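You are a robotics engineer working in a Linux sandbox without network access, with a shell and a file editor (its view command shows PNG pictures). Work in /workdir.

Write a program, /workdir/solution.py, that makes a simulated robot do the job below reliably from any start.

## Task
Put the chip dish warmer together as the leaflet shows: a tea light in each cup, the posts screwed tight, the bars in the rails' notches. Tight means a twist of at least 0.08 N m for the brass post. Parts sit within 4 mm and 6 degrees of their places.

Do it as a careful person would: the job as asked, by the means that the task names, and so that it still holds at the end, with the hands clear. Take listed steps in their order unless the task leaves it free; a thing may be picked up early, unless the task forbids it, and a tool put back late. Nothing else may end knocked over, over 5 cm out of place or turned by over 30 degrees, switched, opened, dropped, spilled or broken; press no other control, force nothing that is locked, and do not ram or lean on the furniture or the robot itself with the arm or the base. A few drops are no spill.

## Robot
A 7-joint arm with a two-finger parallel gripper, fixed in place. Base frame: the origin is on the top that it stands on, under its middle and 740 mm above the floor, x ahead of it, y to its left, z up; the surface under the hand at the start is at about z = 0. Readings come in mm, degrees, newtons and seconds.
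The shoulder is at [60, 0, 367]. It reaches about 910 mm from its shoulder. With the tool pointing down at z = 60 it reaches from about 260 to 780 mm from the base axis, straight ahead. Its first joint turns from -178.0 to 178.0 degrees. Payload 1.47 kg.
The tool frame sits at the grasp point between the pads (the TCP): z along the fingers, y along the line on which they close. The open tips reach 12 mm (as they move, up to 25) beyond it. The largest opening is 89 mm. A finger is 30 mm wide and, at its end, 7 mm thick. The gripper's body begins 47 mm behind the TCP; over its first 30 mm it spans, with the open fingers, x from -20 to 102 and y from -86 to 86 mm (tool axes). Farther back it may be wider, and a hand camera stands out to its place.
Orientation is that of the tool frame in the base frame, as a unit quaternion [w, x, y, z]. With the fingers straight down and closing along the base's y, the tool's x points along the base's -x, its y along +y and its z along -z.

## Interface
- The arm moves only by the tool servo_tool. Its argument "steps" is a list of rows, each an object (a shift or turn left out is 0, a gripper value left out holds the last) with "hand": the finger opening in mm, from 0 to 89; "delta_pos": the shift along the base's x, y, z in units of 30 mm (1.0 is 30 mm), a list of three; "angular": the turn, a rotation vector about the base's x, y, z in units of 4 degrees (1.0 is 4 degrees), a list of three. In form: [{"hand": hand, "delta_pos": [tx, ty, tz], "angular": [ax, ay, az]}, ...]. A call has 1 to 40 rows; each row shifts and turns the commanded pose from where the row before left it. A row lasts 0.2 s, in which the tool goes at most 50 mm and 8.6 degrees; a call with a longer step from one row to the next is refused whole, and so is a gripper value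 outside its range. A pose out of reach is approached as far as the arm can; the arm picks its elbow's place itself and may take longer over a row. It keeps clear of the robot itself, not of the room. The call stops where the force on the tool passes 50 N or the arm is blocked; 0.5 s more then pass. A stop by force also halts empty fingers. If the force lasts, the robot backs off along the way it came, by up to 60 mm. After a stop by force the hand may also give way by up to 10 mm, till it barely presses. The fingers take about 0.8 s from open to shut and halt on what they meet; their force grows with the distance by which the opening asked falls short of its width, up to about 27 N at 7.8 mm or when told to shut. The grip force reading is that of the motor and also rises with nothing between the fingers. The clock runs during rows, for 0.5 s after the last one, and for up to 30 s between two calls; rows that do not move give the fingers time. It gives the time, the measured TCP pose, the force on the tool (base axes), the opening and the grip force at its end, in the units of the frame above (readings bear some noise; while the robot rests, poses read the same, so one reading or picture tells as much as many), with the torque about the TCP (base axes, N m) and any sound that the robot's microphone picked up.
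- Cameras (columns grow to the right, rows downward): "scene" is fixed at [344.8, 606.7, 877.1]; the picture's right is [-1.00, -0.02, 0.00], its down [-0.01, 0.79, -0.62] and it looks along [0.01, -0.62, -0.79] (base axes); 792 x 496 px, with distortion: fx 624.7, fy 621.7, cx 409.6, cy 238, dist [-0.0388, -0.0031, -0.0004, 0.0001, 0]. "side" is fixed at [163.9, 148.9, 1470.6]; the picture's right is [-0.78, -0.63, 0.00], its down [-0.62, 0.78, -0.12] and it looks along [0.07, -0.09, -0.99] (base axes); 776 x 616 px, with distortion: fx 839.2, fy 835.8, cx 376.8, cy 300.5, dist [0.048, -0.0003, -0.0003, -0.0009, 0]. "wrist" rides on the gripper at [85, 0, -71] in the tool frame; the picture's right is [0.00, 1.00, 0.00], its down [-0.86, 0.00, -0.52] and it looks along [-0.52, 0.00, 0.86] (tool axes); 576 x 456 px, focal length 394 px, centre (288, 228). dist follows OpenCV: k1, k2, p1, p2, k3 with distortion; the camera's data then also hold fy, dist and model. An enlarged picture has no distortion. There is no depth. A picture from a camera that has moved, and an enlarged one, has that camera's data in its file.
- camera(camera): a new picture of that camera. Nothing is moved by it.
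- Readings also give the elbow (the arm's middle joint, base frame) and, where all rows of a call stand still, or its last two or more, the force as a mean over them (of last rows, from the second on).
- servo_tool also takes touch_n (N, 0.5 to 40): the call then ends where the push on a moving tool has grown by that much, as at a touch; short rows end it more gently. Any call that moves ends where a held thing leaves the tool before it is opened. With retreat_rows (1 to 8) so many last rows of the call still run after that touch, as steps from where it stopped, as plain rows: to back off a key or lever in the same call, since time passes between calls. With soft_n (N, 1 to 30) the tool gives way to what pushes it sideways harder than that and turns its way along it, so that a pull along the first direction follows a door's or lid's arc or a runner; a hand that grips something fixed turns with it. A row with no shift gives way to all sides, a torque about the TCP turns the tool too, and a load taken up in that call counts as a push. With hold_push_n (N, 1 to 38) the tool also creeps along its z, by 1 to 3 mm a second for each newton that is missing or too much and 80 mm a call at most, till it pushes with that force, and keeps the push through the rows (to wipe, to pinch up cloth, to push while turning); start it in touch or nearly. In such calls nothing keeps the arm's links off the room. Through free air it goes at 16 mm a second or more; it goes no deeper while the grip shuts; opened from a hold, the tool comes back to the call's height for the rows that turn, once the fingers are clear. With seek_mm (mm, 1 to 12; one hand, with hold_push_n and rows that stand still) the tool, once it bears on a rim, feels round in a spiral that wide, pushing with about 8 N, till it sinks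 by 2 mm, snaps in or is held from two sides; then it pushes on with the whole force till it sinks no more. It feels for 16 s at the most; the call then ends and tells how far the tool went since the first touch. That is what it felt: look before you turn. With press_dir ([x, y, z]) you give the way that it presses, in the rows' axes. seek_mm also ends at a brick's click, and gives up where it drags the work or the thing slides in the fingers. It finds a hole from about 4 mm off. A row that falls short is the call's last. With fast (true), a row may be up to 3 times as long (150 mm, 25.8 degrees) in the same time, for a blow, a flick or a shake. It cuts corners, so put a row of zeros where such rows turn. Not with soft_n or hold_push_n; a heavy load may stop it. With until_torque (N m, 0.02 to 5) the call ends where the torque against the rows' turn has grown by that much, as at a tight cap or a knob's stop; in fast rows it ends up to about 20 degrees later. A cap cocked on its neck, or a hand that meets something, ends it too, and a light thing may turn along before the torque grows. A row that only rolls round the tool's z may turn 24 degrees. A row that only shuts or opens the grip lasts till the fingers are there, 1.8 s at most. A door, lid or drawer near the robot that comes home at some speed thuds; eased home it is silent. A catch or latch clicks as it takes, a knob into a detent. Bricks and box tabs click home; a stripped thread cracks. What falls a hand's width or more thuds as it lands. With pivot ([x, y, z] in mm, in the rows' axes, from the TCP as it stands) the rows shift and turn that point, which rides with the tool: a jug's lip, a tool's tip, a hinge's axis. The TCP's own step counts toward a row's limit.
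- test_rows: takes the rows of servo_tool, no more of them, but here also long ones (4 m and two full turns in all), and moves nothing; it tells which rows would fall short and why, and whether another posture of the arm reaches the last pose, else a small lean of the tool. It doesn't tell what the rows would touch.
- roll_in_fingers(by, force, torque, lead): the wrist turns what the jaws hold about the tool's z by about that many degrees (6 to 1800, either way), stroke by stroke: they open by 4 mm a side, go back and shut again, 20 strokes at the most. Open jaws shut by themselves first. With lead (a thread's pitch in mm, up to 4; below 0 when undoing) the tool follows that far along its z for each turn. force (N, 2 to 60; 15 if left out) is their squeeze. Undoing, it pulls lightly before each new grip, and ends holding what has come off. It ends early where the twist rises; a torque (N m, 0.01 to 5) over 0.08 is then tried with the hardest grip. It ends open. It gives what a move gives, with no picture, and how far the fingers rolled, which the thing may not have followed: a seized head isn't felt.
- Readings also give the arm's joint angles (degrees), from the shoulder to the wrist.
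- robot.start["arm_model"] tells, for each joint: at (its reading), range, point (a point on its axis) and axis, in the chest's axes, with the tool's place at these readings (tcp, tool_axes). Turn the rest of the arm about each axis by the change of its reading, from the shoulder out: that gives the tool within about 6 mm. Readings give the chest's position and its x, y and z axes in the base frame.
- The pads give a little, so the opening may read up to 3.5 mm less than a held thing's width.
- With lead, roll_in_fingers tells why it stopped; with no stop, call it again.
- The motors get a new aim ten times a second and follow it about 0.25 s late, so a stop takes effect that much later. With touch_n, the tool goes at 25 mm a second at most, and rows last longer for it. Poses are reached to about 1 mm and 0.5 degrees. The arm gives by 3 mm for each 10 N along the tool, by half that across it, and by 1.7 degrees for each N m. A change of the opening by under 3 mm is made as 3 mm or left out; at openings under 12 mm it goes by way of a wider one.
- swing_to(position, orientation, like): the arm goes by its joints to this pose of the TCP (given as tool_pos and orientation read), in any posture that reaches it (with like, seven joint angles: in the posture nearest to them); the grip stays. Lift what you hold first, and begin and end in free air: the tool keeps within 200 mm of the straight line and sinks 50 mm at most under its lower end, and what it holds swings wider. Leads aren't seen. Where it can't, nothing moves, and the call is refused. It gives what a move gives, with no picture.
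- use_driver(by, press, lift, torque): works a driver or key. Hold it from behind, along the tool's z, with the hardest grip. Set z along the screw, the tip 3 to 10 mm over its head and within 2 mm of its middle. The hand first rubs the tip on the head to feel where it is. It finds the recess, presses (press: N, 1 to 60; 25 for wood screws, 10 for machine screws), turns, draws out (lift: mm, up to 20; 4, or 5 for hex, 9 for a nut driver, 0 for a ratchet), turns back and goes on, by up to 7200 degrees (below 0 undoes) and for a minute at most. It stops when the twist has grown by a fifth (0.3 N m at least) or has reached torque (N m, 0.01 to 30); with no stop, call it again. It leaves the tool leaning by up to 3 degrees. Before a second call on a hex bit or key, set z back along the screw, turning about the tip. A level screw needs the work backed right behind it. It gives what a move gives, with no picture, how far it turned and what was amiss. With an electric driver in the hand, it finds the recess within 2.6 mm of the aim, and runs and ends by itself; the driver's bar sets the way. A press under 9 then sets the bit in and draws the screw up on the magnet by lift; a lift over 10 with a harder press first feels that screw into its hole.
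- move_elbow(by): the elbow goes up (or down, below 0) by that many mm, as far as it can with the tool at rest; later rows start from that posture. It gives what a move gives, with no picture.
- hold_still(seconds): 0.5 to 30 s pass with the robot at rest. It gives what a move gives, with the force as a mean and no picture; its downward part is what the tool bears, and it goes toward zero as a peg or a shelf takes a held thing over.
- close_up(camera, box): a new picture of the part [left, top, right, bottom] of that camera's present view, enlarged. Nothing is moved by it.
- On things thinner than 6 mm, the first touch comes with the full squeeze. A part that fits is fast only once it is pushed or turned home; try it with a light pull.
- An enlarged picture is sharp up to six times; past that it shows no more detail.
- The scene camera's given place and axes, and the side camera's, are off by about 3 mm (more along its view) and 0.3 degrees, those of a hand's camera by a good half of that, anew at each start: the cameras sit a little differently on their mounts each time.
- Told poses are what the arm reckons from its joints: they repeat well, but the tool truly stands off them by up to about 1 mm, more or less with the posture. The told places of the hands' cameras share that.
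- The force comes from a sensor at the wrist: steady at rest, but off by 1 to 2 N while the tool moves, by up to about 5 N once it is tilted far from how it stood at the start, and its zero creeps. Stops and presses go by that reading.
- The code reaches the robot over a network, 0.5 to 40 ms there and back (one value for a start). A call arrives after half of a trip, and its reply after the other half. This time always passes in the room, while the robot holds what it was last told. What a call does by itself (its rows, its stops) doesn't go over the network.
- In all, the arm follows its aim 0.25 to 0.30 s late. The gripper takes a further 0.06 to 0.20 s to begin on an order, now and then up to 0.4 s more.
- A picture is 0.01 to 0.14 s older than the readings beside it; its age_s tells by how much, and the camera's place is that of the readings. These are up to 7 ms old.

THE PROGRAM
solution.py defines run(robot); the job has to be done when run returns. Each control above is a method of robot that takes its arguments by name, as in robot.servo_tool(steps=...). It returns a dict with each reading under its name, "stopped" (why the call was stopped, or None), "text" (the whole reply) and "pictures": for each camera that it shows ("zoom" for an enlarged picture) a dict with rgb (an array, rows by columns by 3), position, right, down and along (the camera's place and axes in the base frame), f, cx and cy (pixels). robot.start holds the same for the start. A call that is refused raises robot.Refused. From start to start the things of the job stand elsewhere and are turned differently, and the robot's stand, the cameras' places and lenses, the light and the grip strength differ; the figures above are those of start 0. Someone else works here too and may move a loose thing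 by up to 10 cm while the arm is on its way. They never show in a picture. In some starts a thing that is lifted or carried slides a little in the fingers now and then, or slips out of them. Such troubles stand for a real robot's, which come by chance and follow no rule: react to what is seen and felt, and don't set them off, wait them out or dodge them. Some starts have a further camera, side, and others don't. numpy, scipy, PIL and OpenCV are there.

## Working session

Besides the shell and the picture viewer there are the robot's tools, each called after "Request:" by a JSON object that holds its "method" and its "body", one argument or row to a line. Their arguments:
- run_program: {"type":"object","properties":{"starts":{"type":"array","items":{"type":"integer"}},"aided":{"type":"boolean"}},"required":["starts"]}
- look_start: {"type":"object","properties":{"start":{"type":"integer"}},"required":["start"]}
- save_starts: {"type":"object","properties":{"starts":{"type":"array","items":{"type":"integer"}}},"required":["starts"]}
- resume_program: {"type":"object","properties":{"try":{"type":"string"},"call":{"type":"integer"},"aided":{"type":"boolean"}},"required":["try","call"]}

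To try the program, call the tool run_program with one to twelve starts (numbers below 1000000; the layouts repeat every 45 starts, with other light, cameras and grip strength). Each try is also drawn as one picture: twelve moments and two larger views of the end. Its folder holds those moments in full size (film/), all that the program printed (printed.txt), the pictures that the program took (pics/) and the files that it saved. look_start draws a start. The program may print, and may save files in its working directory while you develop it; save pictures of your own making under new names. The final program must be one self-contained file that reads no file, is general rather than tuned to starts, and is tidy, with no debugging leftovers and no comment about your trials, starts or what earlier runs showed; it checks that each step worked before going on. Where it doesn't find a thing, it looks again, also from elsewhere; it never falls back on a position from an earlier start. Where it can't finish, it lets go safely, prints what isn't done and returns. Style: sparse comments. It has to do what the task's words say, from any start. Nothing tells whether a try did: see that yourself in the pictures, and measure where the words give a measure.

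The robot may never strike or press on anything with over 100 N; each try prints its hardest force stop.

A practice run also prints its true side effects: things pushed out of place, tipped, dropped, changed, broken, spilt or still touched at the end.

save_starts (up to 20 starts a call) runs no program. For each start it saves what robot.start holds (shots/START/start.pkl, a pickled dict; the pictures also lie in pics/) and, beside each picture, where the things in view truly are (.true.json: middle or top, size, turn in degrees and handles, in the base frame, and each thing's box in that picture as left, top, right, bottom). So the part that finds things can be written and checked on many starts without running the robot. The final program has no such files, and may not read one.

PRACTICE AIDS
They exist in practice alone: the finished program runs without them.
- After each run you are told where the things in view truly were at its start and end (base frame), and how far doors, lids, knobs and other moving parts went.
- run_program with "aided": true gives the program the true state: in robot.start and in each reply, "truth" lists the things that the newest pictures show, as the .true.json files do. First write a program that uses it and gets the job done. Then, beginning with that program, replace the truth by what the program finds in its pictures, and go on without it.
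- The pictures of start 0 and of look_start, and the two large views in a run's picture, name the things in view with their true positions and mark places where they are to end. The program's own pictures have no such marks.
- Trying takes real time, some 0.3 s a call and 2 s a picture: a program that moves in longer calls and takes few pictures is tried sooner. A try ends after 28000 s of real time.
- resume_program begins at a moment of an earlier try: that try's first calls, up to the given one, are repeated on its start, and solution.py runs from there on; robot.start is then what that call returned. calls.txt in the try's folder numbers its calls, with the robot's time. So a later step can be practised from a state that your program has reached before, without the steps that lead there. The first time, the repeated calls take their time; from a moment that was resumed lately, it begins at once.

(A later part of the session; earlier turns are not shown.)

```bash
cd /workdir && cat src/d_vision.py src/e_room.py src/f_arm.py
```

```text
# ---------------------------------------------------------------- vision

def ramp(value, low, high):
    return np.clip((value - low) / (high - low), 0, 1)


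def cross2(a, b):
    return a[..., 0] * b[..., 1] - a[..., 1] * b[..., 0]


def sample(image, uv):
    uv = np.asarray(uv, np.float32)
    return cv2.remap(image, uv[..., 0], uv[..., 1], cv2.INTER_LINEAR, borderMode=cv2.BORDER_REPLICATE)


def stencil(size, outlines):
    mask = np.zeros(size, np.uint8)
    for uv in outlines:
        hull = cv2.convexHull(np.round(np.clip(uv, -9000, 9000) * 16).astype(np.int32))
        cv2.fillConvexPoly(mask, hull, 1, shift=4)
    return mask


def grown(mask, by):
    return cv2.dilate(mask, cv2.getStructuringElement(cv2.MORPH_ELLIPSE, (2 * by + 1, 2 * by + 1)))


def closed(mask, size):
    return cv2.morphologyEx(mask, cv2.MORPH_CLOSE, np.ones((size, size), np.uint8))


def camera_of(picture):
    axes = np.column_stack([picture[k] for k in ("right", "down", "along")])
    return Pose(picture["position"], Rotation.from_matrix(axes).as_matrix())


def neutral(a, b):
    return ramp(a, 0.15, 0.08) * ramp(b - a, 0.22, 0.14)


def brass(light, a, b):
    """Yellow, and the highlights that it encloses."""
    yellow = ramp(b - 0.3 * a, 0.42, 0.65)
    return closed(np.maximum(yellow, closed(yellow, 25) * ramp(light + b - a, 5.2, 5.35)), 5)


# Each takes a pixel's log brightness, log red/green and log green/blue, and gives 0 to 1.
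COLOURS = {
    "red": lambda light, a, b: ramp(a - b, 0.05, 0.25) * ramp(a, 0.15, 0.3),
    "brass": brass,
    "pale": lambda light, a, b: neutral(a, b) * ramp(light, 4.1, 4.5),
    "dark": lambda light, a, b: np.maximum(neutral(a, b) * ramp(light, 5.2, 4.9),
                                           ramp(light + 1.5 * b, 4.25, 3.95) * ramp(a, -0.12, -0.04)),
    "wood": lambda light, a, b: ramp(a, 0.05, 0.15) * ramp(b, 0.08, 0.2),
}


class View:
    """One picture with its camera; `open` marks the pixels that nothing known hides."""

    def __init__(self, picture, camera, cast=(0.08, 0.11)):
        self.camera = camera
        self.focal = np.array([picture["f"], picture.get("fy", picture["f"])], float)
        self.centre = np.array([picture["cx"], picture["cy"]], float) - 0.5
        self.dist = picture.get("dist")
        self.rgb = cv2.GaussianBlur(picture["rgb"].astype(np.float32), (0, 0), 0.8)
        logs = np.log(self.rgb + 6)
        self.tone = np.dstack([logs.mean(2), logs[..., 0] - logs[..., 1] - cast[0],
                               logs[..., 1] - logs[..., 2] - cast[1]]).astype(np.float32)
        self.open = np.zeros(logs.shape[:2], np.float32)
        self.open[2:-2, 2:-2] = 1
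        self.colours = {}

    def project(self, points):
        c = self.camera.local(points)
        xy = c[..., :2] / np.maximum(c[..., 2:], 5.0)
        if self.dist is not None:
            r2 = np.minimum((xy ** 2).sum(-1, keepdims=True), 1.5)
            xy = xy * (1 + r2 * (self.dist[0] + r2 * self.dist[1]))
        return xy * self.focal + self.centre

    def without(self, placed, margin=2):
        """The same view with these (shape, pose) pairs blanked out."""
        outlines = []
        for shape, pose in placed:
            for solid in shape.solids:
                points = pose(solid.corners)
                if self.camera.local(points)[:, 2].min() < 20:
                    points = pose(solid.skin(max(10, shape.radius / 15)))
                    points = points[self.camera.local(points)[:, 2] > 20]
                if len(points):
                    outlines.append(self.project(points))
        view = copy.copy(self)
        view.open = self.open * (1 - grown(stencil(self.open.shape, outlines), margin))
        return view

    def sees(self, points):
        return sample(self.open, self.project(points)[None])[0] > 0.99

    def colour(self, name):
        if name not in self.colours:
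            self.colours[name] = COLOURS[name](*np.moveaxis(self.tone, 2, 0)).astype(np.float32)
        return self.colours[name]

    def at_height(self, point, z):
        """The point at height z that shows in the same place."""
        ray = point - self.camera.p
        return self.camera.p + ray * (z - self.camera.p[2]) / ray[2]


def outside(points, loop):
    return (cross2(np.roll(loop, -1, 0) - loop, points[:, None] - loop) < 0).any(1)


def outline(shape, pose, view):
    """Points on the visible edges, their outward normals in the picture and which lie on the silhouette."""
    eye = pose.local(view.camera.p)[2]
    marks = [m for m in shape.marks if eye > m[0, 2]] + [m for m in shape.under if eye < m[0, 2]]
    loops = []
    for corners in shape.hulls + marks:
        points = pose(corners)
        uv = view.project(points)
        order = cv2.convexHull(uv.astype(np.float32), returnPoints=False).ravel()
        loops.append((points[order], uv[order]))
    found = []
    for i, (points, uv) in enumerate(loops):
        side = np.roll(uv, -1, 0) - uv
        along = np.roll(points, -1, 0) - points
        ends = np.concatenate([[0], np.cumsum(np.linalg.norm(along, axis=1))])
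        step = np.clip(ends[-1] / 70, 0.8, 3)
        at = np.arange(step / 2, max(ends[-1], step), step)
        k = np.minimum(np.searchsorted(ends, at, side="right"), len(points)) - 1
        spots = points[k] + unit(along[k]) * (at - ends[k])[:, None]
        normals = unit(side[k])[:, ::-1] * [1, -1]
        keep = view.sees(spots)
        if i < len(shape.hulls):
            beyond = view.project(spots) + normals
            low, high = beyond.min(0), beyond.max(0)
            for j, (_, other) in enumerate(loops[:len(shape.hulls)]):
                if j != i and (other.min(0) < high).all() and (other.max(0) > low).all():
                    keep &= outside(beyond, other)
        elif shape.hollow and i > len(shape.hulls):
            keep &= ~outside(view.project(spots) + 2 * normals, loops[len(shape.hulls)][1])
        found.append((spots[keep], normals[keep], np.full(keep.sum(), i < len(shape.hulls))))
    return [np.concatenate(column) for column in zip(*found)]


def edge_offsets(shape, pose, view, reach):
    """For each outline point: how it moves with the pose, how far off the picture's edge is, and its strength."""
    spots, normals, outer = outline(shape, pose, view)
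    if len(spots) == 0:
        return np.zeros((0, 6)), np.zeros(0), np.zeros(0)
    c = view.camera.local(spots)
    scale = view.focal[0] / c[:, 2]
    span = int(np.clip(2 * reach * np.median(scale), 3, 40))
    steps = np.arange(-span - 3, span + 4)
    uv = view.project(spots)[:, None] + normals[:, None] * steps[:, None]
    tone, member, rgb = (sample(image, uv) for image in (view.tone, view.colour(shape.colour), view.rgb))
    jump = np.linalg.norm((tone[:, 4:-2] - tone[:, 2:-4]) * [1.0, 2.0, 1.5], axis=2)
    leaving = np.clip(member[:, :-6] + member[:, 1:-5] - member[:, 5:-1] - member[:, 6:], 0, 2) / 2
    strength = jump / (jump + 0.2) * np.where(outer[:, None], 0.3 + 0.7 * leaving, 0.6)
    strength *= sample(view.open, uv[:, 3:-3])
    steps = steps[3:-3]
    width = np.maximum(reach * scale, 1.2)[:, None]
    k = np.clip((strength * np.exp(-0.5 * (steps / width) ** 2)).argmax(1), 1, len(steps) - 2)
    rows = np.arange(len(k))
    weight = strength[rows, k]
    slope = np.linalg.norm(rgb[:, 4:-2] - rgb[:, 2:-4], axis=2)
    k = np.clip(k + np.argmax([slope[rows, k + d] for d in (-1, 0, 1)], axis=0) - 1, 1, len(steps) - 2)
    before, peak, after = (slope[rows, k + d] for d in (-1, 0, 1))
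    fine = np.clip((after - before) / np.maximum(2 * (2 * peak - before - after), 1e-6), -0.5, 0.5)
    push = np.column_stack([normals, -(normals * c[:, :2]).sum(1) / c[:, 2]]) @ view.camera.R.T
    return np.hstack([push, np.radians(np.cross(spots - pose.p, push))]), (steps[k] + fine) / scale, weight


def fit(shape, start, views, slack, frame=np.eye(3), reach=4.0):
    """Pulls the shape's outline onto the edges in the views. `slack` says how far the pose may stray
    from `start` along and about the axes of `frame`. Returns a score from 0 to 1 and the pose."""
    axes = np.kron(np.eye(2), frame)
    prior = axes @ np.diag(1 / np.array(slack, float) ** 2) @ axes.T
    pose = start
    for width in np.geomspace(reach, 0.5, 7):
        J, offset, strength = map(np.concatenate, zip(*[edge_offsets(shape, pose, v, width) for v in views]))
        if len(offset) < 12:
            return 0.0, start
        strayed = np.concatenate([pose.p - start.p, turn_vector(pose.R @ start.R.T)])
        step = np.zeros(6)
        for spread in (width, width / 2, width / 3):
            weight = strength / (1 + ((offset - J @ step) / max(spread, 0.35)) ** 2) ** 2 / max(width, 1.0) ** 2
            step = np.linalg.solve(J.T * weight @ J + prior, J.T * weight @ offset - prior @ strayed)
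        pose = Pose(pose.p + step[:3], turn(step[3:]) @ pose.R)
    return float(np.mean(strength * np.exp(-0.5 * ((offset - J @ step) / 0.7) ** 2))), pose


def best_fit(shape, starts, views, slack, **options):
    return max((fit(shape, start, views, slack, **options) for start in starts), key=lambda found: found[0])


def filled(shape, pose, views):
    """The share of the silhouette that has the shape's colour, and the largest share of it in one view."""
    hits = seen = share = 0.0
    for view in views:
        outlines = [view.project(pose(h)) for h in shape.hulls]
        area = stencil(view.open.shape, outlines) * view.open
        hits, seen = hits + (area * view.colour(shape.colour)).sum(), seen + area.sum()
        share = max(share, view.sees(pose(shape.skin)).mean())
    return hits / max(seen, 1.0), share


def blotches(view, colour, footprint, yaws, frame, extent, count, around=None):
    """Level poses in `frame` at which a patch of this colour has the footprint's outline."""
    cell = 2.0
    u, v = np.meshgrid(np.arange(*extent[:2], cell), np.arange(*extent[2:], cell))
    uv = view.project(frame(np.dstack([u, v, 0 * u])))
    known = sample(view.open, uv)
    if known.sum() < 100:
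        return []
    left, top, width, height = cv2.boundingRect((known > 0).astype(np.uint8))
    u, v, uv, known = (a[top:top + height, left:left + width] for a in (u, v, uv, known))
    inner = sample(view.colour(colour), uv)
    outer = 1 - inner if around is None else sample(view.colour(around), uv)
    inner, outer = (a * known + 0.5 * (1 - known) for a in (inner, outer))
    half = int(max(np.linalg.norm(f[:, :2], axis=1).max() for f in footprint) / cell) + 9
    best, best_yaw = np.zeros_like(inner), np.zeros_like(inner)
    for yaw in yaws:
        inside = stencil((2 * half + 1,) * 2, [flat(0, 0, 0, yaw)(f)[:, :2] / cell + half for f in footprint])
        rim = grown(inside, 7) - grown(inside, 3)
        means = [cv2.filter2D(image - 0.5, -1, (k / k.sum()).astype(np.float32), borderType=cv2.BORDER_CONSTANT) + 0.5
                 for image, k in ((inner, inside), (outer, rim))]
        score = means[0] * means[1]
        best_yaw[score > best] = yaw
        best = np.maximum(best, score)
    found = []
    while len(found) < count and best.max() > 0.3:
        k = np.unravel_index(best.argmax(), best.shape)
        spot = flat(u[k], v[k], 0, best_yaw[k])
        found.append(frame * spot)
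        cv2.circle(best, (int(k[1]), int(k[0])), 6, 0, -1)
        best *= 1 - grown(stencil(best.shape, [(spot(f)[:, :2] - (u[0, 0], v[0, 0])) / cell for f in footprint]), 3)
    return found


# ---------------------------------------------------------------- the room

class Thing:
    """A part; `seat` is its pose on the plate once it is installed."""

    def __init__(self, shape, pose):
        self.shape, self.pose, self.seat = shape, pose, None


class Room:
    def __init__(self, plate):
        self.plate = Thing(PLATE, plate)
        self.board = Pose((*plate.p[:2], BOARD_TOP), plate.R)
        self.things, self.failed_grasps = [], []

    def move_plate(self, pose):
        self.plate.pose = pose
        for thing in self.things:
            if thing.seat:
                thing.pose = pose * thing.seat

    def loose(self, shape):
        return [t for t in self.things if t.shape is shape and not t.seat]

    def placed(self, skip=()):
        return [(t.shape, t.pose) for t in [self.plate] + self.things if t not in skip]

    def fixtures(self):
        return [(STAND, Pose()), (LEAFLET, self.board * LEAFLET_PLACE), (WALL, self.board)]

    def support(self, point):
        for shape, pose in ((PLATE, self.plate.pose), (BOARD, self.board)):
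            if shape.solids[0].distance(pose.local(point) * [1, 1, 0] - Z) < 0:
                return pose.p[2]
        return TABLE_TOP

    def distance(self, points, skip=(), ground=True):
        """From each point to the nearest obstacle, up to 40 mm."""
        free = np.minimum(points[:, 2] - TABLE_TOP if ground else 40, np.full(len(points), 40.0))
        span = Box(*np.stack([points.min(0), points.max(0)], 1).ravel())
        obstacles = self.placed(skip) + self.fixtures() + [(BOARD, self.board)] * ground
        for gap, (shape, pose) in zip(span.distance(np.array([pose.p for _, pose in obstacles])), obstacles):
            if gap < shape.radius + 40:
                local = pose.local(points)
                close = shape.bounds.distance(local) < free
                if close.any():
                    free[close] = np.minimum(free[close], shape.distance(local[close]))
        return free

    def clearance(self, tools, width, skip=()):
        """The least spare room round the hand at these poses."""
        skin, needed = hand_skin(round(width))
        return (self.distance(np.vstack([t(skin) for t in tools]), skip) - np.tile(needed, len(tools))).min()


def wrist_of(tool):
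    return tool((0, 0, -246)) - SHOULDER


def strain(tool):
    """How awkward a pose is for the arm; infinite where it is out of reach."""
    wrist = wrist_of(tool)
    radius, span, twist = across(wrist), np.linalg.norm(wrist), abs(twist_of(tool))
    if radius < 197 or span > 690 or twist > 140 or tool.R[2, 2] > -0.3:
        return math.inf
    return (max(0, 255 - radius) / 30) ** 2 + (max(0, span - 600) / 40) ** 2 + (twist / 75) ** 2


def arcs(start, goal, wound, height, bulge):
    """Paths that go round the robot from start to goal, not under `height` and `bulge` farther out."""
    a, b = start.p - SHOULDER, goal.p - SHOULDER
    sweep = wrap(heading(b) - heading(a))
    spin = sweep + twist_of(goal) - wound
    tilt = turn_vector(turn(Z, -spin) @ goal.R @ start.R.T)
    length = math.hypot(math.radians(sweep) * (max(across(a), across(b)) + bulge), across(b) - across(a))
    n = int(max(length / 47, math.hypot(spin, np.linalg.norm(tilt)) / 8)) + 1
    poses = []
    for t in np.linspace(0, 1, n + 1):
        p = turn(Z, heading(a) + t * sweep) @ X * (across(a) + t * (across(b) - across(a)) + bulge) + SHOULDER
        p[2] = max(height, start.p[2] + t * (goal.p[2] - start.p[2]))
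        poses.append(Pose(p, turn(Z, t * spin) @ turn(tilt, t) @ start.R))
    top = poses[0].p[2]
    vias = [start.at_height(top)] + [poses[0].at_height(min(top, start.p[2] + bulge / 2))] * (bulge > 0)
    return [[via] + poses + [goal.at_height(poses[-1].p[2]), goal] for via in vias]


def in_steps(start, path, mm, degrees=8.4):
    poses = []
    for a, b in zip([start] + path, path):
        shift, spin = b.p - a.p, turn_vector(b.R @ a.R.T)
        n = math.ceil(max(np.linalg.norm(shift) / mm, np.linalg.norm(spin) / degrees) - 1e-3)
        poses += [Pose(a.p + shift * k / n, turn(spin, k / n) @ a.R) for k in range(1, n + 1)]
    return poses


# ---------------------------------------------------------------- the arm

LOW_ELBOW, HIGH_ELBOW = 515.0, 640.0


class Arm:
    """Keeps the measured pose (`tool`) and the commanded one (`aim`), from which rows count."""

    def __init__(self, robot):
        self.robot, self.limits = robot, robot.start["arm_model"]["range"]
        self.note(robot.start)
        self.aim = self.tool
        self.mount = self.tool.inv() * camera_of(robot.start["pictures"]["wrist"])

    def note(self, reply):
        w, x, y, z = reply["orientation"]
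        self.tool = Pose(reply["tool_pos"], Rotation.from_quat([x, y, z, w]).as_matrix())
        self.width, self.joints = reply["gripper_width"], np.array(reply["joint angles"])
        self.force, self.torque = np.array(reply["wrist_force"]), np.array(reply["wrist_torque"])
        self.reply = reply

    def wound(self):
        """The twist, unwrapped by the last joint where the camera faces the robot."""
        twist, joint = twist_of(self.tool), self.joints[6]
        return twist if abs(twist) < 150 else wrap(twist + joint) - joint

    def cramped(self):
        """Whether the wrist has flipped over, or a joint is so near its limit that small moves may fall short."""
        low, high = np.transpose(self.limits)
        flipped = self.joints[5] < -15 and self.tool.R[2, 2] < -0.8
        return flipped or np.delete(np.minimum(self.joints - low, high - self.joints), [3, 6]).min() < 10

    def lined_up(self):
        """With the upper arm and the forearm upright, four joints line up with the tool, and it wanders."""
        return np.abs(self.joints[[1, 5]]).max() < 38

    def rows(self, poses):
        return [{"delta_pos": list((b.p - a.p) / 30), "angular": list(turn_vector(b.R @ a.R.T) / 4)}
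                for a, b in zip([self.aim] + poses, poses)]

    def follow(self, path, step=49.0, degrees=8.4, hand=None, wait=0, rest=0, **options):
        """Runs through the poses, with still rows before and after; returns why it stopped short, or None."""
        poses = [self.aim] * wait + (in_steps(self.aim, path, step, degrees) or [self.aim])
        poses += poses[-1:] * rest
        for k in range(0, len(poses), 40):
            part = poses[k:k + 40]
            rows = self.rows(part)
            if hand is not None:
                rows[0]["hand"] = float(hand)
            self.note(self.robot.servo_tool(steps=rows, **options))
            stopped = self.reply["stopped"] or next((key for key in self.reply if "out of reach" in key), None)
            if stopped and "row's line" in stopped:
                way = unit(part[-1].p - self.aim.p)
                self.aim = Pose(part[-1].p + way * (way @ (self.tool.p - part[-1].p)), part[-1].R)
            else:
                self.aim = self.tool if stopped else part[-1]
            if stopped:
                return stopped
        return None

    def move(self, path, **options):
        stopped = self.follow(path, **options)
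        if stopped:
            raise Setback(stopped)

    def roll(self, by, at, per_row, **options):
        """Goes to a point close by and rolls there about the tool's axis."""
        start, angles = Pose(at, self.aim.R), np.linspace(0, by, math.ceil(abs(by) / per_row) + 1)
        return self.follow([start * flat(0, 0, 0, angle) for angle in angles], degrees=per_row, **options)

    def align(self, goal, tolerance=0.4):
        """Corrects the aim till the tool is measured to be right over the goal."""
        for _ in range(3):
            error = (goal.p - self.tool.p) * [1, 1, 0]
            if not self.tool.near(Pose(self.tool.p + error, goal.R), tolerance, tolerance):
                self.move([Pose(self.aim.p + error, goal.R @ self.tool.R.T @ self.aim.R)])

    def call(self, control, **arguments):
        """A control that moves the arm by itself, if it can."""
        with contextlib.suppress(self.robot.Refused):
            self.note(getattr(self.robot, control)(**arguments))
            self.aim = self.tool

    def raise_elbow(self):
        if self.reply["elbow"][2] < HIGH_ELBOW - 30:
            self.call("move_elbow", by=HIGH_ELBOW - self.reply["elbow"][2])

    def drop_elbow(self):
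        """Swings the elbow out to the side, where the last joint alone rolls the tool.
        If it is stuck right over the shoulder, a tilt of the hand frees it."""
        aim = self.aim
        for tilt in (0, 8):
            excess = self.reply["elbow"][2] - LOW_ELBOW
            if excess < 30:
                return
            if tilt:
                self.move([aim.turned(tangent(aim.p), tilt)])
            self.call("move_elbow", by=-excess)
            self.move([aim])

    def settle(self):
        """In free air: gets out of a posture in which the tool wanders, and makes sure that it is at the aim."""
        if self.lined_up():
            self.drop_elbow()
        if not self.tool.near(self.aim, 2, 1.2):
            goal, self.aim = self.aim, self.tool
            self.move([goal], rest=2)

    def swing(self, goal, like):
        x, y, z, w = Rotation.from_matrix(goal.R).as_quat()
        self.call("swing_to", position=list(goal.p), orientation=[w, x, y, z], like=like)

    def picture(self):
        return self.robot.camera(camera="wrist")["pictures"]["wrist"], self.tool, self.width

    def view(self, picture, tool, width):
        return View(picture, tool * self.mount).without([(fingers(round(width)), tool), (STAND, Pose())])

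    def calibrate(self, pictures):
        """Corrects the camera's place from pictures of the open fingers."""
        views = [View(picture, self.mount) for picture, _, _ in pictures]
        unused = Shape("", None, mirrored(15, 50, 70, -40, -3) + [Box(5, 15, -60, 60, -40, -22)])
        views = [view.without([(unused, Pose())], 0) for view in views]
        starts = [Pose(p) for p in itertools.product((-1.5, 1.5), repeat=3)]
        score, seen = best_fit(OPEN_TIPS, starts, views, (3, 3, 3, 0.01, 0.01, 0.01), reach=2.5)
        if score > 0.2:
            self.mount = self.mount.shifted(-seen.p)
```

```bash
cd /workdir && cat src/g_find.py src/h_plan.py
```

```text
# ---------------------------------------------------------------- finding things

def find_plate(view, near=None):
    """Rough poses of the plate, with its y axis toward the robot."""
    frame, reach = (near, 260) if near else (flat(300, 0, PLATE_TOP), 600)
    found = blotches(view.without([(STAND, Pose())]), "dark", PLATE.hulls, range(0, 180, 3), frame,
                     (-reach, reach, -reach, reach), 3, around="wood")
    return [p if p.local(SHOULDER)[1] > 0 else p.turned(Z, 180) for p in found]


FOOTPRINTS = {CUP: ([circle(22, 0)], [0]), LIGHT: ([circle(18, 0)], [0]),
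              POST: ([rectangle(-24, 24, -10, 10, 0)], range(0, 180, 15)),
              RAIL: ([rectangle(-124, 124, -10, 10, 0)], range(0, 180, 3)),
              BAR: ([rectangle(-76, 76, -6, 6, 0)], range(0, 180, 4))}
ATTITUDES = {CUP: [np.eye(3)], LIGHT: [np.eye(3)], POST: [turn(Y, 90), turn(Y, -90), np.eye(3)],
             RAIL: [np.eye(3)], BAR: [np.eye(3), turn(X, 90)]}
SHOWING = {LIGHT: 9.5 * Z, POST: -7.5 * Z, RAIL: 5 * Z}
COUNTS = {RAIL: 2, BAR: 4, CUP: 3, POST: 4, LIGHT: 3}


LEVEL, TILTED, FREE = (8, 8, 0.5, 0.1, 0.1, 8), (8, 8, 1.5, 4, 4, 8), (3, 3, 3, 6, 6, 6)


def resting_poses(shape, spot, view, room):
    """The ways in which the shape may rest so as to show at this spot, each with its slack."""
    middle = SHOWING.get(shape, np.zeros(3))
    local = room.board.local(spot.p) * [1, 1, 0]
    gaps = np.concatenate([local - BOARD.bounds.high, BOARD.bounds.low - local])[[0, 1, 3, 4]]
    outward = room.board.R @ (X, Y, -X, -Y)[gaps.argmax()]
    rests = [(np.eye(3), room.support(spot.p), LEVEL)]
    if abs(gaps.max()) < 32:
        rests = [(np.eye(3), BOARD_TOP, LEVEL), (np.eye(3), TABLE_TOP, LEVEL),
                 (turn(np.cross(Z, outward), 23), BOARD_TOP - 3, TILTED)]
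    poses = []
    for attitude, (tilt, ground, slack) in itertools.product(ATTITUDES[shape], rests):
        R = tilt @ spot.R @ attitude
        height = ground - (shape.corners @ attitude[2]).min() + (R @ middle)[2]
        if shape is BAR and R[:, 2] @ outward < -0.5:  # it has tipped off the board, top first
            R = R @ turn(X, 180)
        poses.append((Pose(view.at_height(spot.p, height) - R @ middle, R), slack))
    return poses


def spot_of(shape, pose):
    """The inverse of `resting_poses`: where the shape shows, with its length along x."""
    length = pose.R[:, 2 if shape is POST else 0]
    return Pose(pose(SHOWING.get(shape, np.zeros(3))), turn(Z, heading(length)))


def likelihood(shape, pose, slack, room):
    """Less than 1 for a pose that isn't level, floats or sinks in."""
    points = pose(shape.skin)
    foot, over_board = points[:, 2].min(), BOARD.distance(room.board.local(points)).min()
    level = max(abs(foot - room.support(spot_of(shape, pose).p)), -over_board)
    tilted = (abs(foot - TABLE_TOP) + abs(over_board)) / 2
    share, misfit = {LEVEL: (1.0, level), TILTED: (0.95, tilted), FREE: (0.88, min(level, tilted))}[slack]
    return share - np.clip(0.04 * (misfit - 1), 0, 0.2)


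def fit_resting(shape, starts, views, room):
    """The likeliest fit from these starts."""
    def attempt(start, slack, reach=4.0):
        score, pose = fit(shape, start, views, slack, reach=reach)
        return score * likelihood(shape, pose, slack, room), pose, slack

    best = max((attempt(*start) for start in starts), key=first)
    if shape in (BAR, RAIL, POST):
        length = best[1].R[:, 2 if shape is POST else 0] * shape.radius
        best = max([best] + [attempt(best[1].shifted(k * length), best[2]) for k in (-0.3, -0.15, 0.15, 0.3)], key=first)
    return max(best, attempt(best[1], FREE, 2.0), key=first)[:2]


def coloured(shape, score, fill):
    """A clear outline makes up for colour lost to highlights. The rails may mirror the dark hand."""
    return fill > (0.25 if shape is RAIL or score > 0.4 else 0.55)


def plausible(shape, score, pose, views):
    fill, share = filled(shape, pose, views)
    foot = pose(shape.corners)[:, 2].min()
    clear = score > (0.34 if shape in (BAR, RAIL) else 0.2)
    return clear and coloured(shape, score, fill) and share > 0.4 and foot > -7


def detect(shape, views, room, count, extent=(-540, 540, -230, 340)):
    """Up to so many things of this shape in the views, the clearest first."""
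    footprint, yaws = FOOTPRINTS[shape]
    frame = room.board.shifted((19 if shape is LIGHT else 10) * Z)
    spots, fits = [], []
    for view in views:
        for spot in blotches(view, shape.colour, footprint, yaws, frame, extent, count + 1):
            if any(np.linalg.norm(spot.p - done) < 10 for done in spots):
                continue
            useful = [v for v in views if v is view or v.sees(spot(np.vstack(footprint))).any()]
            score, pose = fit_resting(shape, resting_poses(shape, spot, view, room), useful, room)
            if plausible(shape, score, pose, useful):
                fits.append((score, pose, useful))
                spots.append(spot.p)
    found = []
    for score, pose, useful in sorted(fits, key=lambda f: -f[0]):
        if plausible(shape, score, pose, [v.without([(shape, p) for p in found]) for v in useful]):
            found.append(pose)
    return [Thing(shape, pose) for pose in found[:count]]


# ---------------------------------------------------------------- planning

NOTHING = (math.inf, None, None)
BACK_OFF = 45.0
LEANS = {lean: abs(lean) / 12 for lean in range(-30, 31, 10)}
SLANTS = {-40: 1.5, -35: 0.3, -30: 0.3, 45: 1.0, 50: 0.3, 55: 0.0, 60: 0.5}
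GRIP_DEPTH = {CUP: 9.5, LIGHT: 9.0, POST: 25.0, RAIL: 12.0, BAR: 12.0}


def upright(pose):
    return pose.R[2, 2] > 0.75


def backed(tool, by=BACK_OFF):
    return tool.shifted(-by * tool.R[:, 2])


@functools.lru_cache(None)
def grip_pose(width, depth, lean):
    """The tool in a frame on top of what it grips (x ahead, z up), with the pads so deep and centred."""
    R = facing(0, lean)
    x, z = np.meshgrid(np.arange(-15.0, 16), tip_depth(width) - np.arange(35.0))
    pad = np.stack([x, 0 * x, z], -1).reshape(-1, 3) @ R.T
    bottom = pad[:, 2].min()
    return Pose((-pad[pad[:, 2] < bottom + depth, 0].mean(), 0, -depth - bottom), R)


def top_side(shape, pose):
    """The direction that will point up when the thing rests level, as it lies now."""
    _, y, z = pose.R.T
    if upright(pose):
        return z
    return y * np.sign(y[2]) if shape in (BAR, RAIL) else unit(Z - z * z[2])


def holds(shape, pose, righting):
    """Where the thing can be pinched: the direction along the pads, the part between them, and offsets along them."""
    x, _, z = pose.R.T
    body = pose(shape.solids[0].corners)
    if shape in (BAR, RAIL):
        offsets = (0, -12, 12, -24, 24, -45, 45, -58, 58) if shape is BAR else (0, -10, 10)
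        return [(ahead, body, offsets) for ahead in (x, -x)]
    if upright(pose):
        return [(unit(np.cross(turn(Z, yaw) @ Y, z)), body, [0]) for yaw in range(0, 360, 15)]
    ways = [(ahead, body, (0, -7, 7, -14, 14) if shape is POST else [0]) for ahead in (z, -z)]
    if not righting:
        ways += [(unit(np.cross(ahead, Z)), pose(shape.corners), (-3, 3, -8, 8)) for ahead in (z, -z)]
    return ways


def grasps(shape, pose, righting=False):
    """Ways to take the thing from above: cost, tool pose and width. A quarter turn needs a slanted grasp."""
    up, depth, leans = top_side(shape, pose), GRIP_DEPTH[shape], LEANS
    if upright(pose):
        leans = {0: 0} if shape is POST else LEANS
    elif shape in (BAR, RAIL):
        depth -= 1
    else:
        depth, leans = shape.solids[0].radius + 8, SLANTS if righting else LEANS
    for ahead, part, offsets in holds(shape, pose, righting):
        R = np.column_stack([ahead, np.cross(up, ahead), up])
        low, high = (part @ R).min(0), (part @ R).max(0)
        frame, width = Pose(R @ (*(low + high)[:2] / 2, high[2]), R), round(high[1] - low[1])
        for lean, offset in itertools.product(leans, offsets):
            tool = frame.shifted(offset * ahead) * grip_pose(width, depth, lean)
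            if leans is not SLANTS or tool.R[:, 2] @ pose.R[:, 2] < 0:
                cost = abs(offset) / 12 + leans[lean] + 2 * (width > 60)
                yield cost + strain(tool) + strain(backed(tool)) / 2, tool, width


def opening_for(room, tool, width, thing, pose):
    """The widest opening with which the hand can come to the thing at this pose, and what that costs."""
    skin, needed = hand_skin(width)
    if (tool(skin)[:, 2] - needed).min() > room.support(pose.p) and room.clearance([tool], width, [thing]) > 0:
        way = [backed(tool, by) for by in (0, 15, 30, BACK_OFF)]
        for cost, spare in ((0, 22), (1, 15), (3, 9)):
            skin, needed = hand_skin(round(width + spare))
            if (room.clearance(way, width + spare, [thing]) > 0
                    and (thing.shape.distance(pose.local(tool(skin))) > needed).all()):
                return cost + 2 * (room.clearance([tool.shifted(6 * Z)], width + spare, [thing]) < 4), width + spare
    return math.inf, None


def best_release(room, thing, held, width, places, now):
    """The easiest of the (cost, pose) places for a thing so held: cost, place and opening."""
    options = []
    for cost, place in places:
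        tool = place * held.inv()
        options.append((cost + strain(tool) + abs(twist_of(tool) - twist_of(now)) / 200, place, tool))
    best = NOTHING
    for cost, place, tool in sorted(options, key=first)[:100]:
        if cost >= best[0]:
            break
        extra, opening = opening_for(room, tool, width, thing, place)
        best = min(best, (cost + extra + strain(backed(tool)) / 2, place, opening), key=first)
    return best


def best_grasp(room, thing, places, now=None):
    """The easiest grasp that also serves for one of the places: cost, tool pose, and width with opening."""
    options = []
    righting = not upright(thing.pose) and any(upright(place) for _, place in places)
    for cost, tool, width in grasps(thing.shape, thing.pose, righting):
        cost += sum(3 * tool.near(failed, 30, 25) for failed in room.failed_grasps)
        options.append((cost + (0 if now is None or backed(tool).near(now, 10, 9) else 3), tool, width))
    best, least = NOTHING, min(map(first, places), default=math.inf)
    for cost, tool, width in sorted(options, key=first):
        if cost + least >= best[0] - 0.5:
            break
        extra, opening = opening_for(room, tool, width, thing, thing.pose)
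        if cost + extra < best[0]:
            cost += extra + best_release(room, thing, tool.inv() * thing.pose, width, places, tool)[0]
            best = min(best, (cost, tool, (width, opening)), key=first)
    return best


def turned_places(shape, pose, step=15):
    """The pose and those that look the same."""
    return [(0, pose * flat(0, 0, 0, yaw)) for yaw in range(0, 360, 180 if shape in (BAR, RAIL) else step)]


def free_places(room, thing, attitude=np.eye(3), away_from=None):
    """Roomy places on the board within easy reach, each with its cost."""
    shape, spots = thing.shape, []
    height = -(shape.corners @ attitude[2]).min()
    yaws = range(0, 180, 30) if shape in (BAR, RAIL) else [0]
    for u, v, yaw in itertools.product(range(-360, 361, 30), range(-130, 101, 25), yaws):
        pose = room.board * flat(u, v, height, yaw) * Pose(R=attitude)
        cost = np.linalg.norm(pose.p - thing.pose.p) / 150 + abs(across(pose.p - SHOULDER) - 390) / 70
        if (BOARD.distance(room.board.local(pose(shape.corners * 1.15)) * [1, 1, 0] - Z) < 0).all():
            spots.append((cost, pose))
    places = []
    for cost, pose in sorted(spots, key=first):
        points = pose(shape.skin[::3])
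        spare = room.distance(points, [thing], ground=False).min()
        if away_from:
            spare = min(spare, PLATE.distance(away_from.local(points)).min())
        if spare > 16:
            places += [(cost + (40 - spare) / 6, Pose(pose.p, p.R @ attitude))
                       for _, p in turned_places(shape, Pose(pose.p, pose.R @ attitude.T), 30)]
            if len(places) >= 200:
                break
    return places


def seat_places(thing, seat):
    """The poses in which the thing can go to this seat. A bar taken on its side goes into the notches aslant
    and settles when it is let go."""
    places = turned_places(thing.shape, seat)
    if upright(thing.pose):
        return places
    side = math.copysign(1, thing.pose.R[2, 1])
    return [(0, pose * Pose((0, -2.1 * side, 2.5), turn(X, 20 * side))) for _, pose in places]


def resting_places(room, thing, away_from=None):
    """Places for the thing as it lies. One on its side is laid so that it can be righted next."""
    shape = thing.shape

    def later(pose):
        if upright(pose):
            return 0
        if shape in (BAR, RAIL):
            return 8 * abs(pose.R[:, 0] @ unit((pose.p - SHOULDER) * [1, 1, 0]))
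        cost, tool, width = min(grasps(shape, pose, righting=True), key=first)
        return cost + opening_for(room, tool, width, thing, pose)[0] if cost < 3 else 12

    attitude = turn_between(top_side(shape, thing.pose) @ thing.pose.R, Z)
    return [(cost + later(pose), pose) for cost, pose in free_places(room, thing, attitude, away_from)]


def plate_shift(room):
    """A pose near the plate's first one in which the hand can turn over each stud, and the things in its way."""
    def awkwardness(pose):
        cost = 0.0
        for stud in pose([(x, y, 60) for x, y in STUDS]):
            cost += (max(0, 235 - across(stud - SHOULDER)) / 10) ** 2
            cost += (max(0, 58 - STAND.distance(stud)) / 5) ** 2
        return cost + np.linalg.norm(pose.p - room.plate.pose.p) / 40

    def in_the_way(pose):
        return [t for t in room.things if any(PLATE.distance(p.local(t.pose(t.shape.skin))).min() < 8
                                              for p in in_steps(room.plate.pose, [pose], 15))]

    home = room.board.shifted((PLATE_TOP - BOARD_TOP) * Z)
    options = [home.shifted(turn(Z, way) @ X * by).turned(Z, yaw)
               for way, by, yaw in itertools.product(range(0, 360, 10), (20, 30, 40), range(-20, 21, 5))]
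    best = (awkwardness(room.plate.pose) - 3, None, [])
    for cost, pose in sorted(((awkwardness(p) + abs(wrap(heading(p.R[:, 0]) - heading(home.R[:, 0]))) / 20, p)
                              for p in options), key=first):
        if cost >= best[0]:
            break
        blocking = in_the_way(pose)
        best = min(best, (cost + sum(2 if t.shape.radius < 50 else 5 for t in blocking), pose, blocking), key=first)
    return best[1:]
```

```bash
cd /workdir && cat src/i_handle.py
```

```text
# ---------------------------------------------------------------- handling things

SURVEY = [(255, 135), (275, -70), (0, -10), (-280, -60), (-280, 90)]
OUTSKIRTS = [(400, 0), (330, 270), (120, 260), (100, -130), (-120, -130), (-450, 0), (-420, 180)]
OVERHEAD = 45.0

Load = collections.namedtuple("Load", "thing held width")


class Handler:
    """Looks for things, picks them up and sets them down."""

    def __init__(self, robot):
        self.robot, self.arm = robot, Arm(robot)
        self.room = self.load = self.grasp = None

    def route(self, goal, width):
        """The lowest path to the goal on which the hand and its load stay clear."""
        arm, room = self.arm, self.room
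        skip = [self.load.thing] if self.load else []
        lowest_part = self.load.held(self.load.thing.shape.skin) if self.load else fingers(round(width)).corners

        def spare(tools):
            return min(room.clearance(tools, width, skip),
                       room.distance(np.vstack([t(lowest_part) for t in tools]), skip).min())

        wanted = min(11, spare([arm.aim]) - 2, spare([goal]) - 2)
        nearest = min(215, across(wrist_of(arm.aim)) - 3, across(wrist_of(goal)) - 3)
        lowest = min(arm.aim.p[2], goal.p[2])
        if across(goal.p - arm.aim.p) > 30:
            lowest += max(0, OVERHEAD - min(t.at_height(lowest)(lowest_part)[:, 2].min() for t in (arm.aim, goal)))
        best = (min(wanted, 2) - 1, None)
        for rise, bulge in sorted(itertools.product((0, 25, 50, 80, 120, 170, 240), (0, 30, 70, 130)), key=sum):
            for path in arcs(arm.aim, goal, arm.wound(), lowest + rise, bulge):
                tools = in_steps(arm.aim, path, 25) or [goal]
                if best[0] < wanted and min(across(wrist_of(t)) for t in tools) >= nearest:
                    best = max(best, (spare(tools) - (rise + bulge) / 100, path), key=first)
        return best[1]

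    def unwind(self, goal):
        """Rises and swings into a posture with the elbow up, high over the goal."""
        arm, way = self.arm, heading(goal.p - SHOULDER)
        high = arm.aim.at_height(max(arm.aim.p[2], 300))
        arm.follow(self.route(high, arm.width) or [high], rest=1)
        if arm.tool.p[2] < 240:  # a wrist at its limit still rises with the whole arm, about the shoulder
            reach = arm.aim.shifted(-SHOULDER)
            lift = angle_between(reach.p, reach.at_height(-90).p)
            arm.follow([(Pose(SHOULDER, turn(tangent(arm.aim.p), -k * lift / 4)) * reach) for k in range(1, 5)], rest=1)
        over = Pose(SHOULDER + turn(Z, way) @ (340, 0, -40), facing(way))
        if arm.tool.p[2] > 200:
            arm.swing(over, like=[way, -30, 0, 150, 0, 60, 0])

    def travel(self, goal, hand=None):
        """Goes to the goal, changing the arm's posture if it doesn't get there or ends up cramped."""
        arm = self.arm
        for remedy in (arm.raise_elbow, functools.partial(self.unwind, goal), None):
            path = self.route(goal, max(hand or 0, arm.width))
            stopped = arm.follow(path, hand=hand, rest=2) if path else "the way is blocked"
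            if not stopped and not (remedy and arm.cramped()):
                return
            if stopped and not (remedy and ("blocked" in stopped or "out of reach" in stopped)):
                raise Setback(stopped)
            remedy()

    def look(self):
        return self.arm.view(*self.arm.picture())

    def picture_of(self, point, distance=340.0, twist=0.0):
        """A picture of the point from as straight above as the arm can take it."""
        options = []
        for lean, side in itertools.product(range(25, -31, -5), (0, -30, 30, -60, 60, -90, 90)):
            R = facing(heading(point - SHOULDER) + twist + side, lean)
            tool = Pose(point - R @ self.arm.mount((0, 0, distance)), R)
            options.append((strain(tool) + abs(lean - 20) / 20 + abs(side) / 60, tool))
        for cost, tool in sorted(options, key=first):
            if cost < math.inf and self.room.clearance([tool], 89) > 15:
                self.travel(tool, hand=89)
                return self.arm.picture()
        raise Setback("no place to look from")

    def fit_plate(self, view, afresh=False):
        """The plate's pose: near the known one, or wherever the view shows it."""
        room, starts = self.room, [self.room.plate.pose]
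        if afresh:
            starts += find_plate(view, room.plate.pose)
            starts = [fit(PLATE, start, [view], (8, 8, 0.3, 0.05, 0.05, 3))[1] for start in starts]
        view = view.without(room.placed([room.plate]))
        score, pose = best_fit(PLATE_FACE, starts, [view], (2, 2, 0.2, 0.03, 0.03, 0.7), reach=1.6)
        if score < (0.23 if afresh else 0.15) or filled(PLATE_FACE, pose, [view])[0] < 0.75:
            raise Setback("the plate is not where it was")
        return pose

    def take_stock(self, views):
        """Adds the missing parts that the views show."""
        room = self.room
        for shape, count in COUNTS.items():
            missing = count - sum(t.shape is shape for t in room.things)
            if missing:
                known = room.placed([] if shape is BAR else [room.plate])
                room.things += detect(shape, [view.without(known) for view in views], room, missing)

    def search(self, near, shape=None):
        """Looks round, beginning at this point, till no part is missing or one of this shape is at hand."""
        room = self.room
        spots = [sorted((room.board((u, v, 0)) for u, v in group), key=lambda p: np.linalg.norm(p - near))
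                 for group in (SURVEY, OUTSKIRTS)]
        for point in [near] + spots[0] + spots[1]:
            if len(room.things) == sum(COUNTS.values()) or room.loose(shape):
                return
            with contextlib.suppress(Setback):
                self.take_stock([self.arm.view(*self.picture_of(point))])

    def refit(self, thing):
        """Measures the thing anew from close by; forgets it if it has gone."""
        room, shape, view = self.room, thing.shape, self.look()
        starts = resting_poses(shape, spot_of(shape, thing.pose), view, room) + [(thing.pose, TILTED)]
        axis = thing.pose.R[:, 2]
        if abs(axis @ unit(thing.pose.p - view.camera.p)) > 0.7:  # seen end on, a post's ends look alike
            starts = [(pose, slack) for pose, slack in starts if pose.R[:, 2] @ axis > -0.5]
        score, pose = fit_resting(shape, starts, [view], room)
        if not plausible(shape, score, pose, [view]):
            room.things.remove(thing)
            raise Setback(f"the {shape.name} is not where it was")
        thing.pose = pose

    def straddle(self, thing, places):
        """Brings the fingers round the thing so that it can go to one of the places; False if that can't be."""
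        arm, now = self.arm, None
        for _ in range(4):
            _, tool, sizes = best_grasp(self.room, thing, places, now)
            if tool is None:
                return False
            if now and backed(tool).near(now, 10, 9):
                break
            self.grasp = tool
            self.travel(backed(tool), hand=sizes[1])
            arm.settle()
            if thing.shape is POST and upright(thing.pose):
                arm.drop_elbow()
            self.refit(thing)
            now = arm.aim
        else:
            raise Setback(f"the {thing.shape.name} can't be made out")
        width, opening = sizes
        arm.move([backed(tool, 34), tool], step=5, hand=opening, touch_n=6)
        arm.align(tool, 0.4 if thing.shape is POST and upright(thing.pose) else 1.3)
        held = arm.tool.inv() * thing.pose
        held.p[1] = (tool.inv() * thing.pose).p[1]
        self.load = Load(thing, held, width)
        return True

    def pick(self, thing, places):
        if not self.straddle(thing, places):
            return False
        arm, low, unloaded = self.arm, self.arm.aim, self.arm.force[2]
        arm.move([low.shifted(20 * Z)], step=10, hand=0, wait=2)
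        if not self.holding():
            raise Setback(f"the grip missed the {thing.shape.name}")
        if unloaded - arm.force[2] > 9:
            arm.follow([low], step=4)
            self.let_go(self.load.width + 12)
            raise Setback(f"the {thing.shape.name} is stuck")
        self.grasp = None
        return True

    def holding(self):
        return abs(self.arm.width - self.load.width) < 3.6

    def carry(self, places, height):
        """Takes the load to so high over the best of the places; returns that place and the opening for it."""
        thing, held, width = self.load
        _, place, opening = best_release(self.room, thing, held.shifted(1.5 * Z), width, places, self.arm.aim)
        if place is None:
            raise Setback(f"no way to set the {thing.shape.name} down")
        self.travel((place * held.inv()).shifted(height * Z))
        self.arm.settle()
        return place, min(opening, width + 15)

    def refit_load(self, view):
        """Measures how the load sits between the fingers."""
        (thing, held, width), tool = self.load, self.arm.tool
        if not self.holding():
            raise Setback(f"the {thing.shape.name} has slipped out")
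        view = view.without([(t.shape, t.pose) for t in self.room.things if t.shape is thing.shape and t is not thing])
        fits = []
        for share, slack in ((1.0, (2, 0.7, 0.7, 0.3, 0.7, 0.3)), (0.88, (6, 0.7, 5, 1.5, 8, 1.5))):
            score, pose = fit(thing.shape, tool * held, [view], slack, tool.R, reach=slack[0])
            fits.append((share * score, pose))
        score, pose = max(fits, key=first)
        if score > 0.15:
            self.load = Load(thing, tool.inv() * pose, width)
        thing.pose = tool * self.load.held

    def lower(self, place, height, tolerance=0.4):
        """Lowers the load onto its place, feeling its way for the last `height`; returns how far it stays above."""
        arm, tool = self.arm, place * self.load.held.inv()
        arm.move([tool.shifted((height + 3) * Z)], step=5, touch_n=8)
        arm.align(tool, tolerance)
        stopped = arm.follow([arm.aim.shifted(-(height + 5.5) * Z)], step=1.8, touch_n=4)
        if not self.holding():
            raise Setback(stopped or "the load has slipped out")
        return arm.tool.p[2] - tool.p[2]

    def let_go(self, opening):
        arm, load = self.arm, self.load
        load.thing.pose, self.load = arm.tool * load.held, None
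        arm.follow([backed(arm.aim)], step=15, hand=opening, wait=2, rest=1)

    def set_down(self, places):
        place, opening = self.carry(places, 25)
        self.refit_load(self.look())
        self.lower(place, 3, tolerance=2)
        self.let_go(opening)

    def relocate(self, thing, places):
        if self.pick(thing, places):
            self.set_down(places)
            return True
        return False
```

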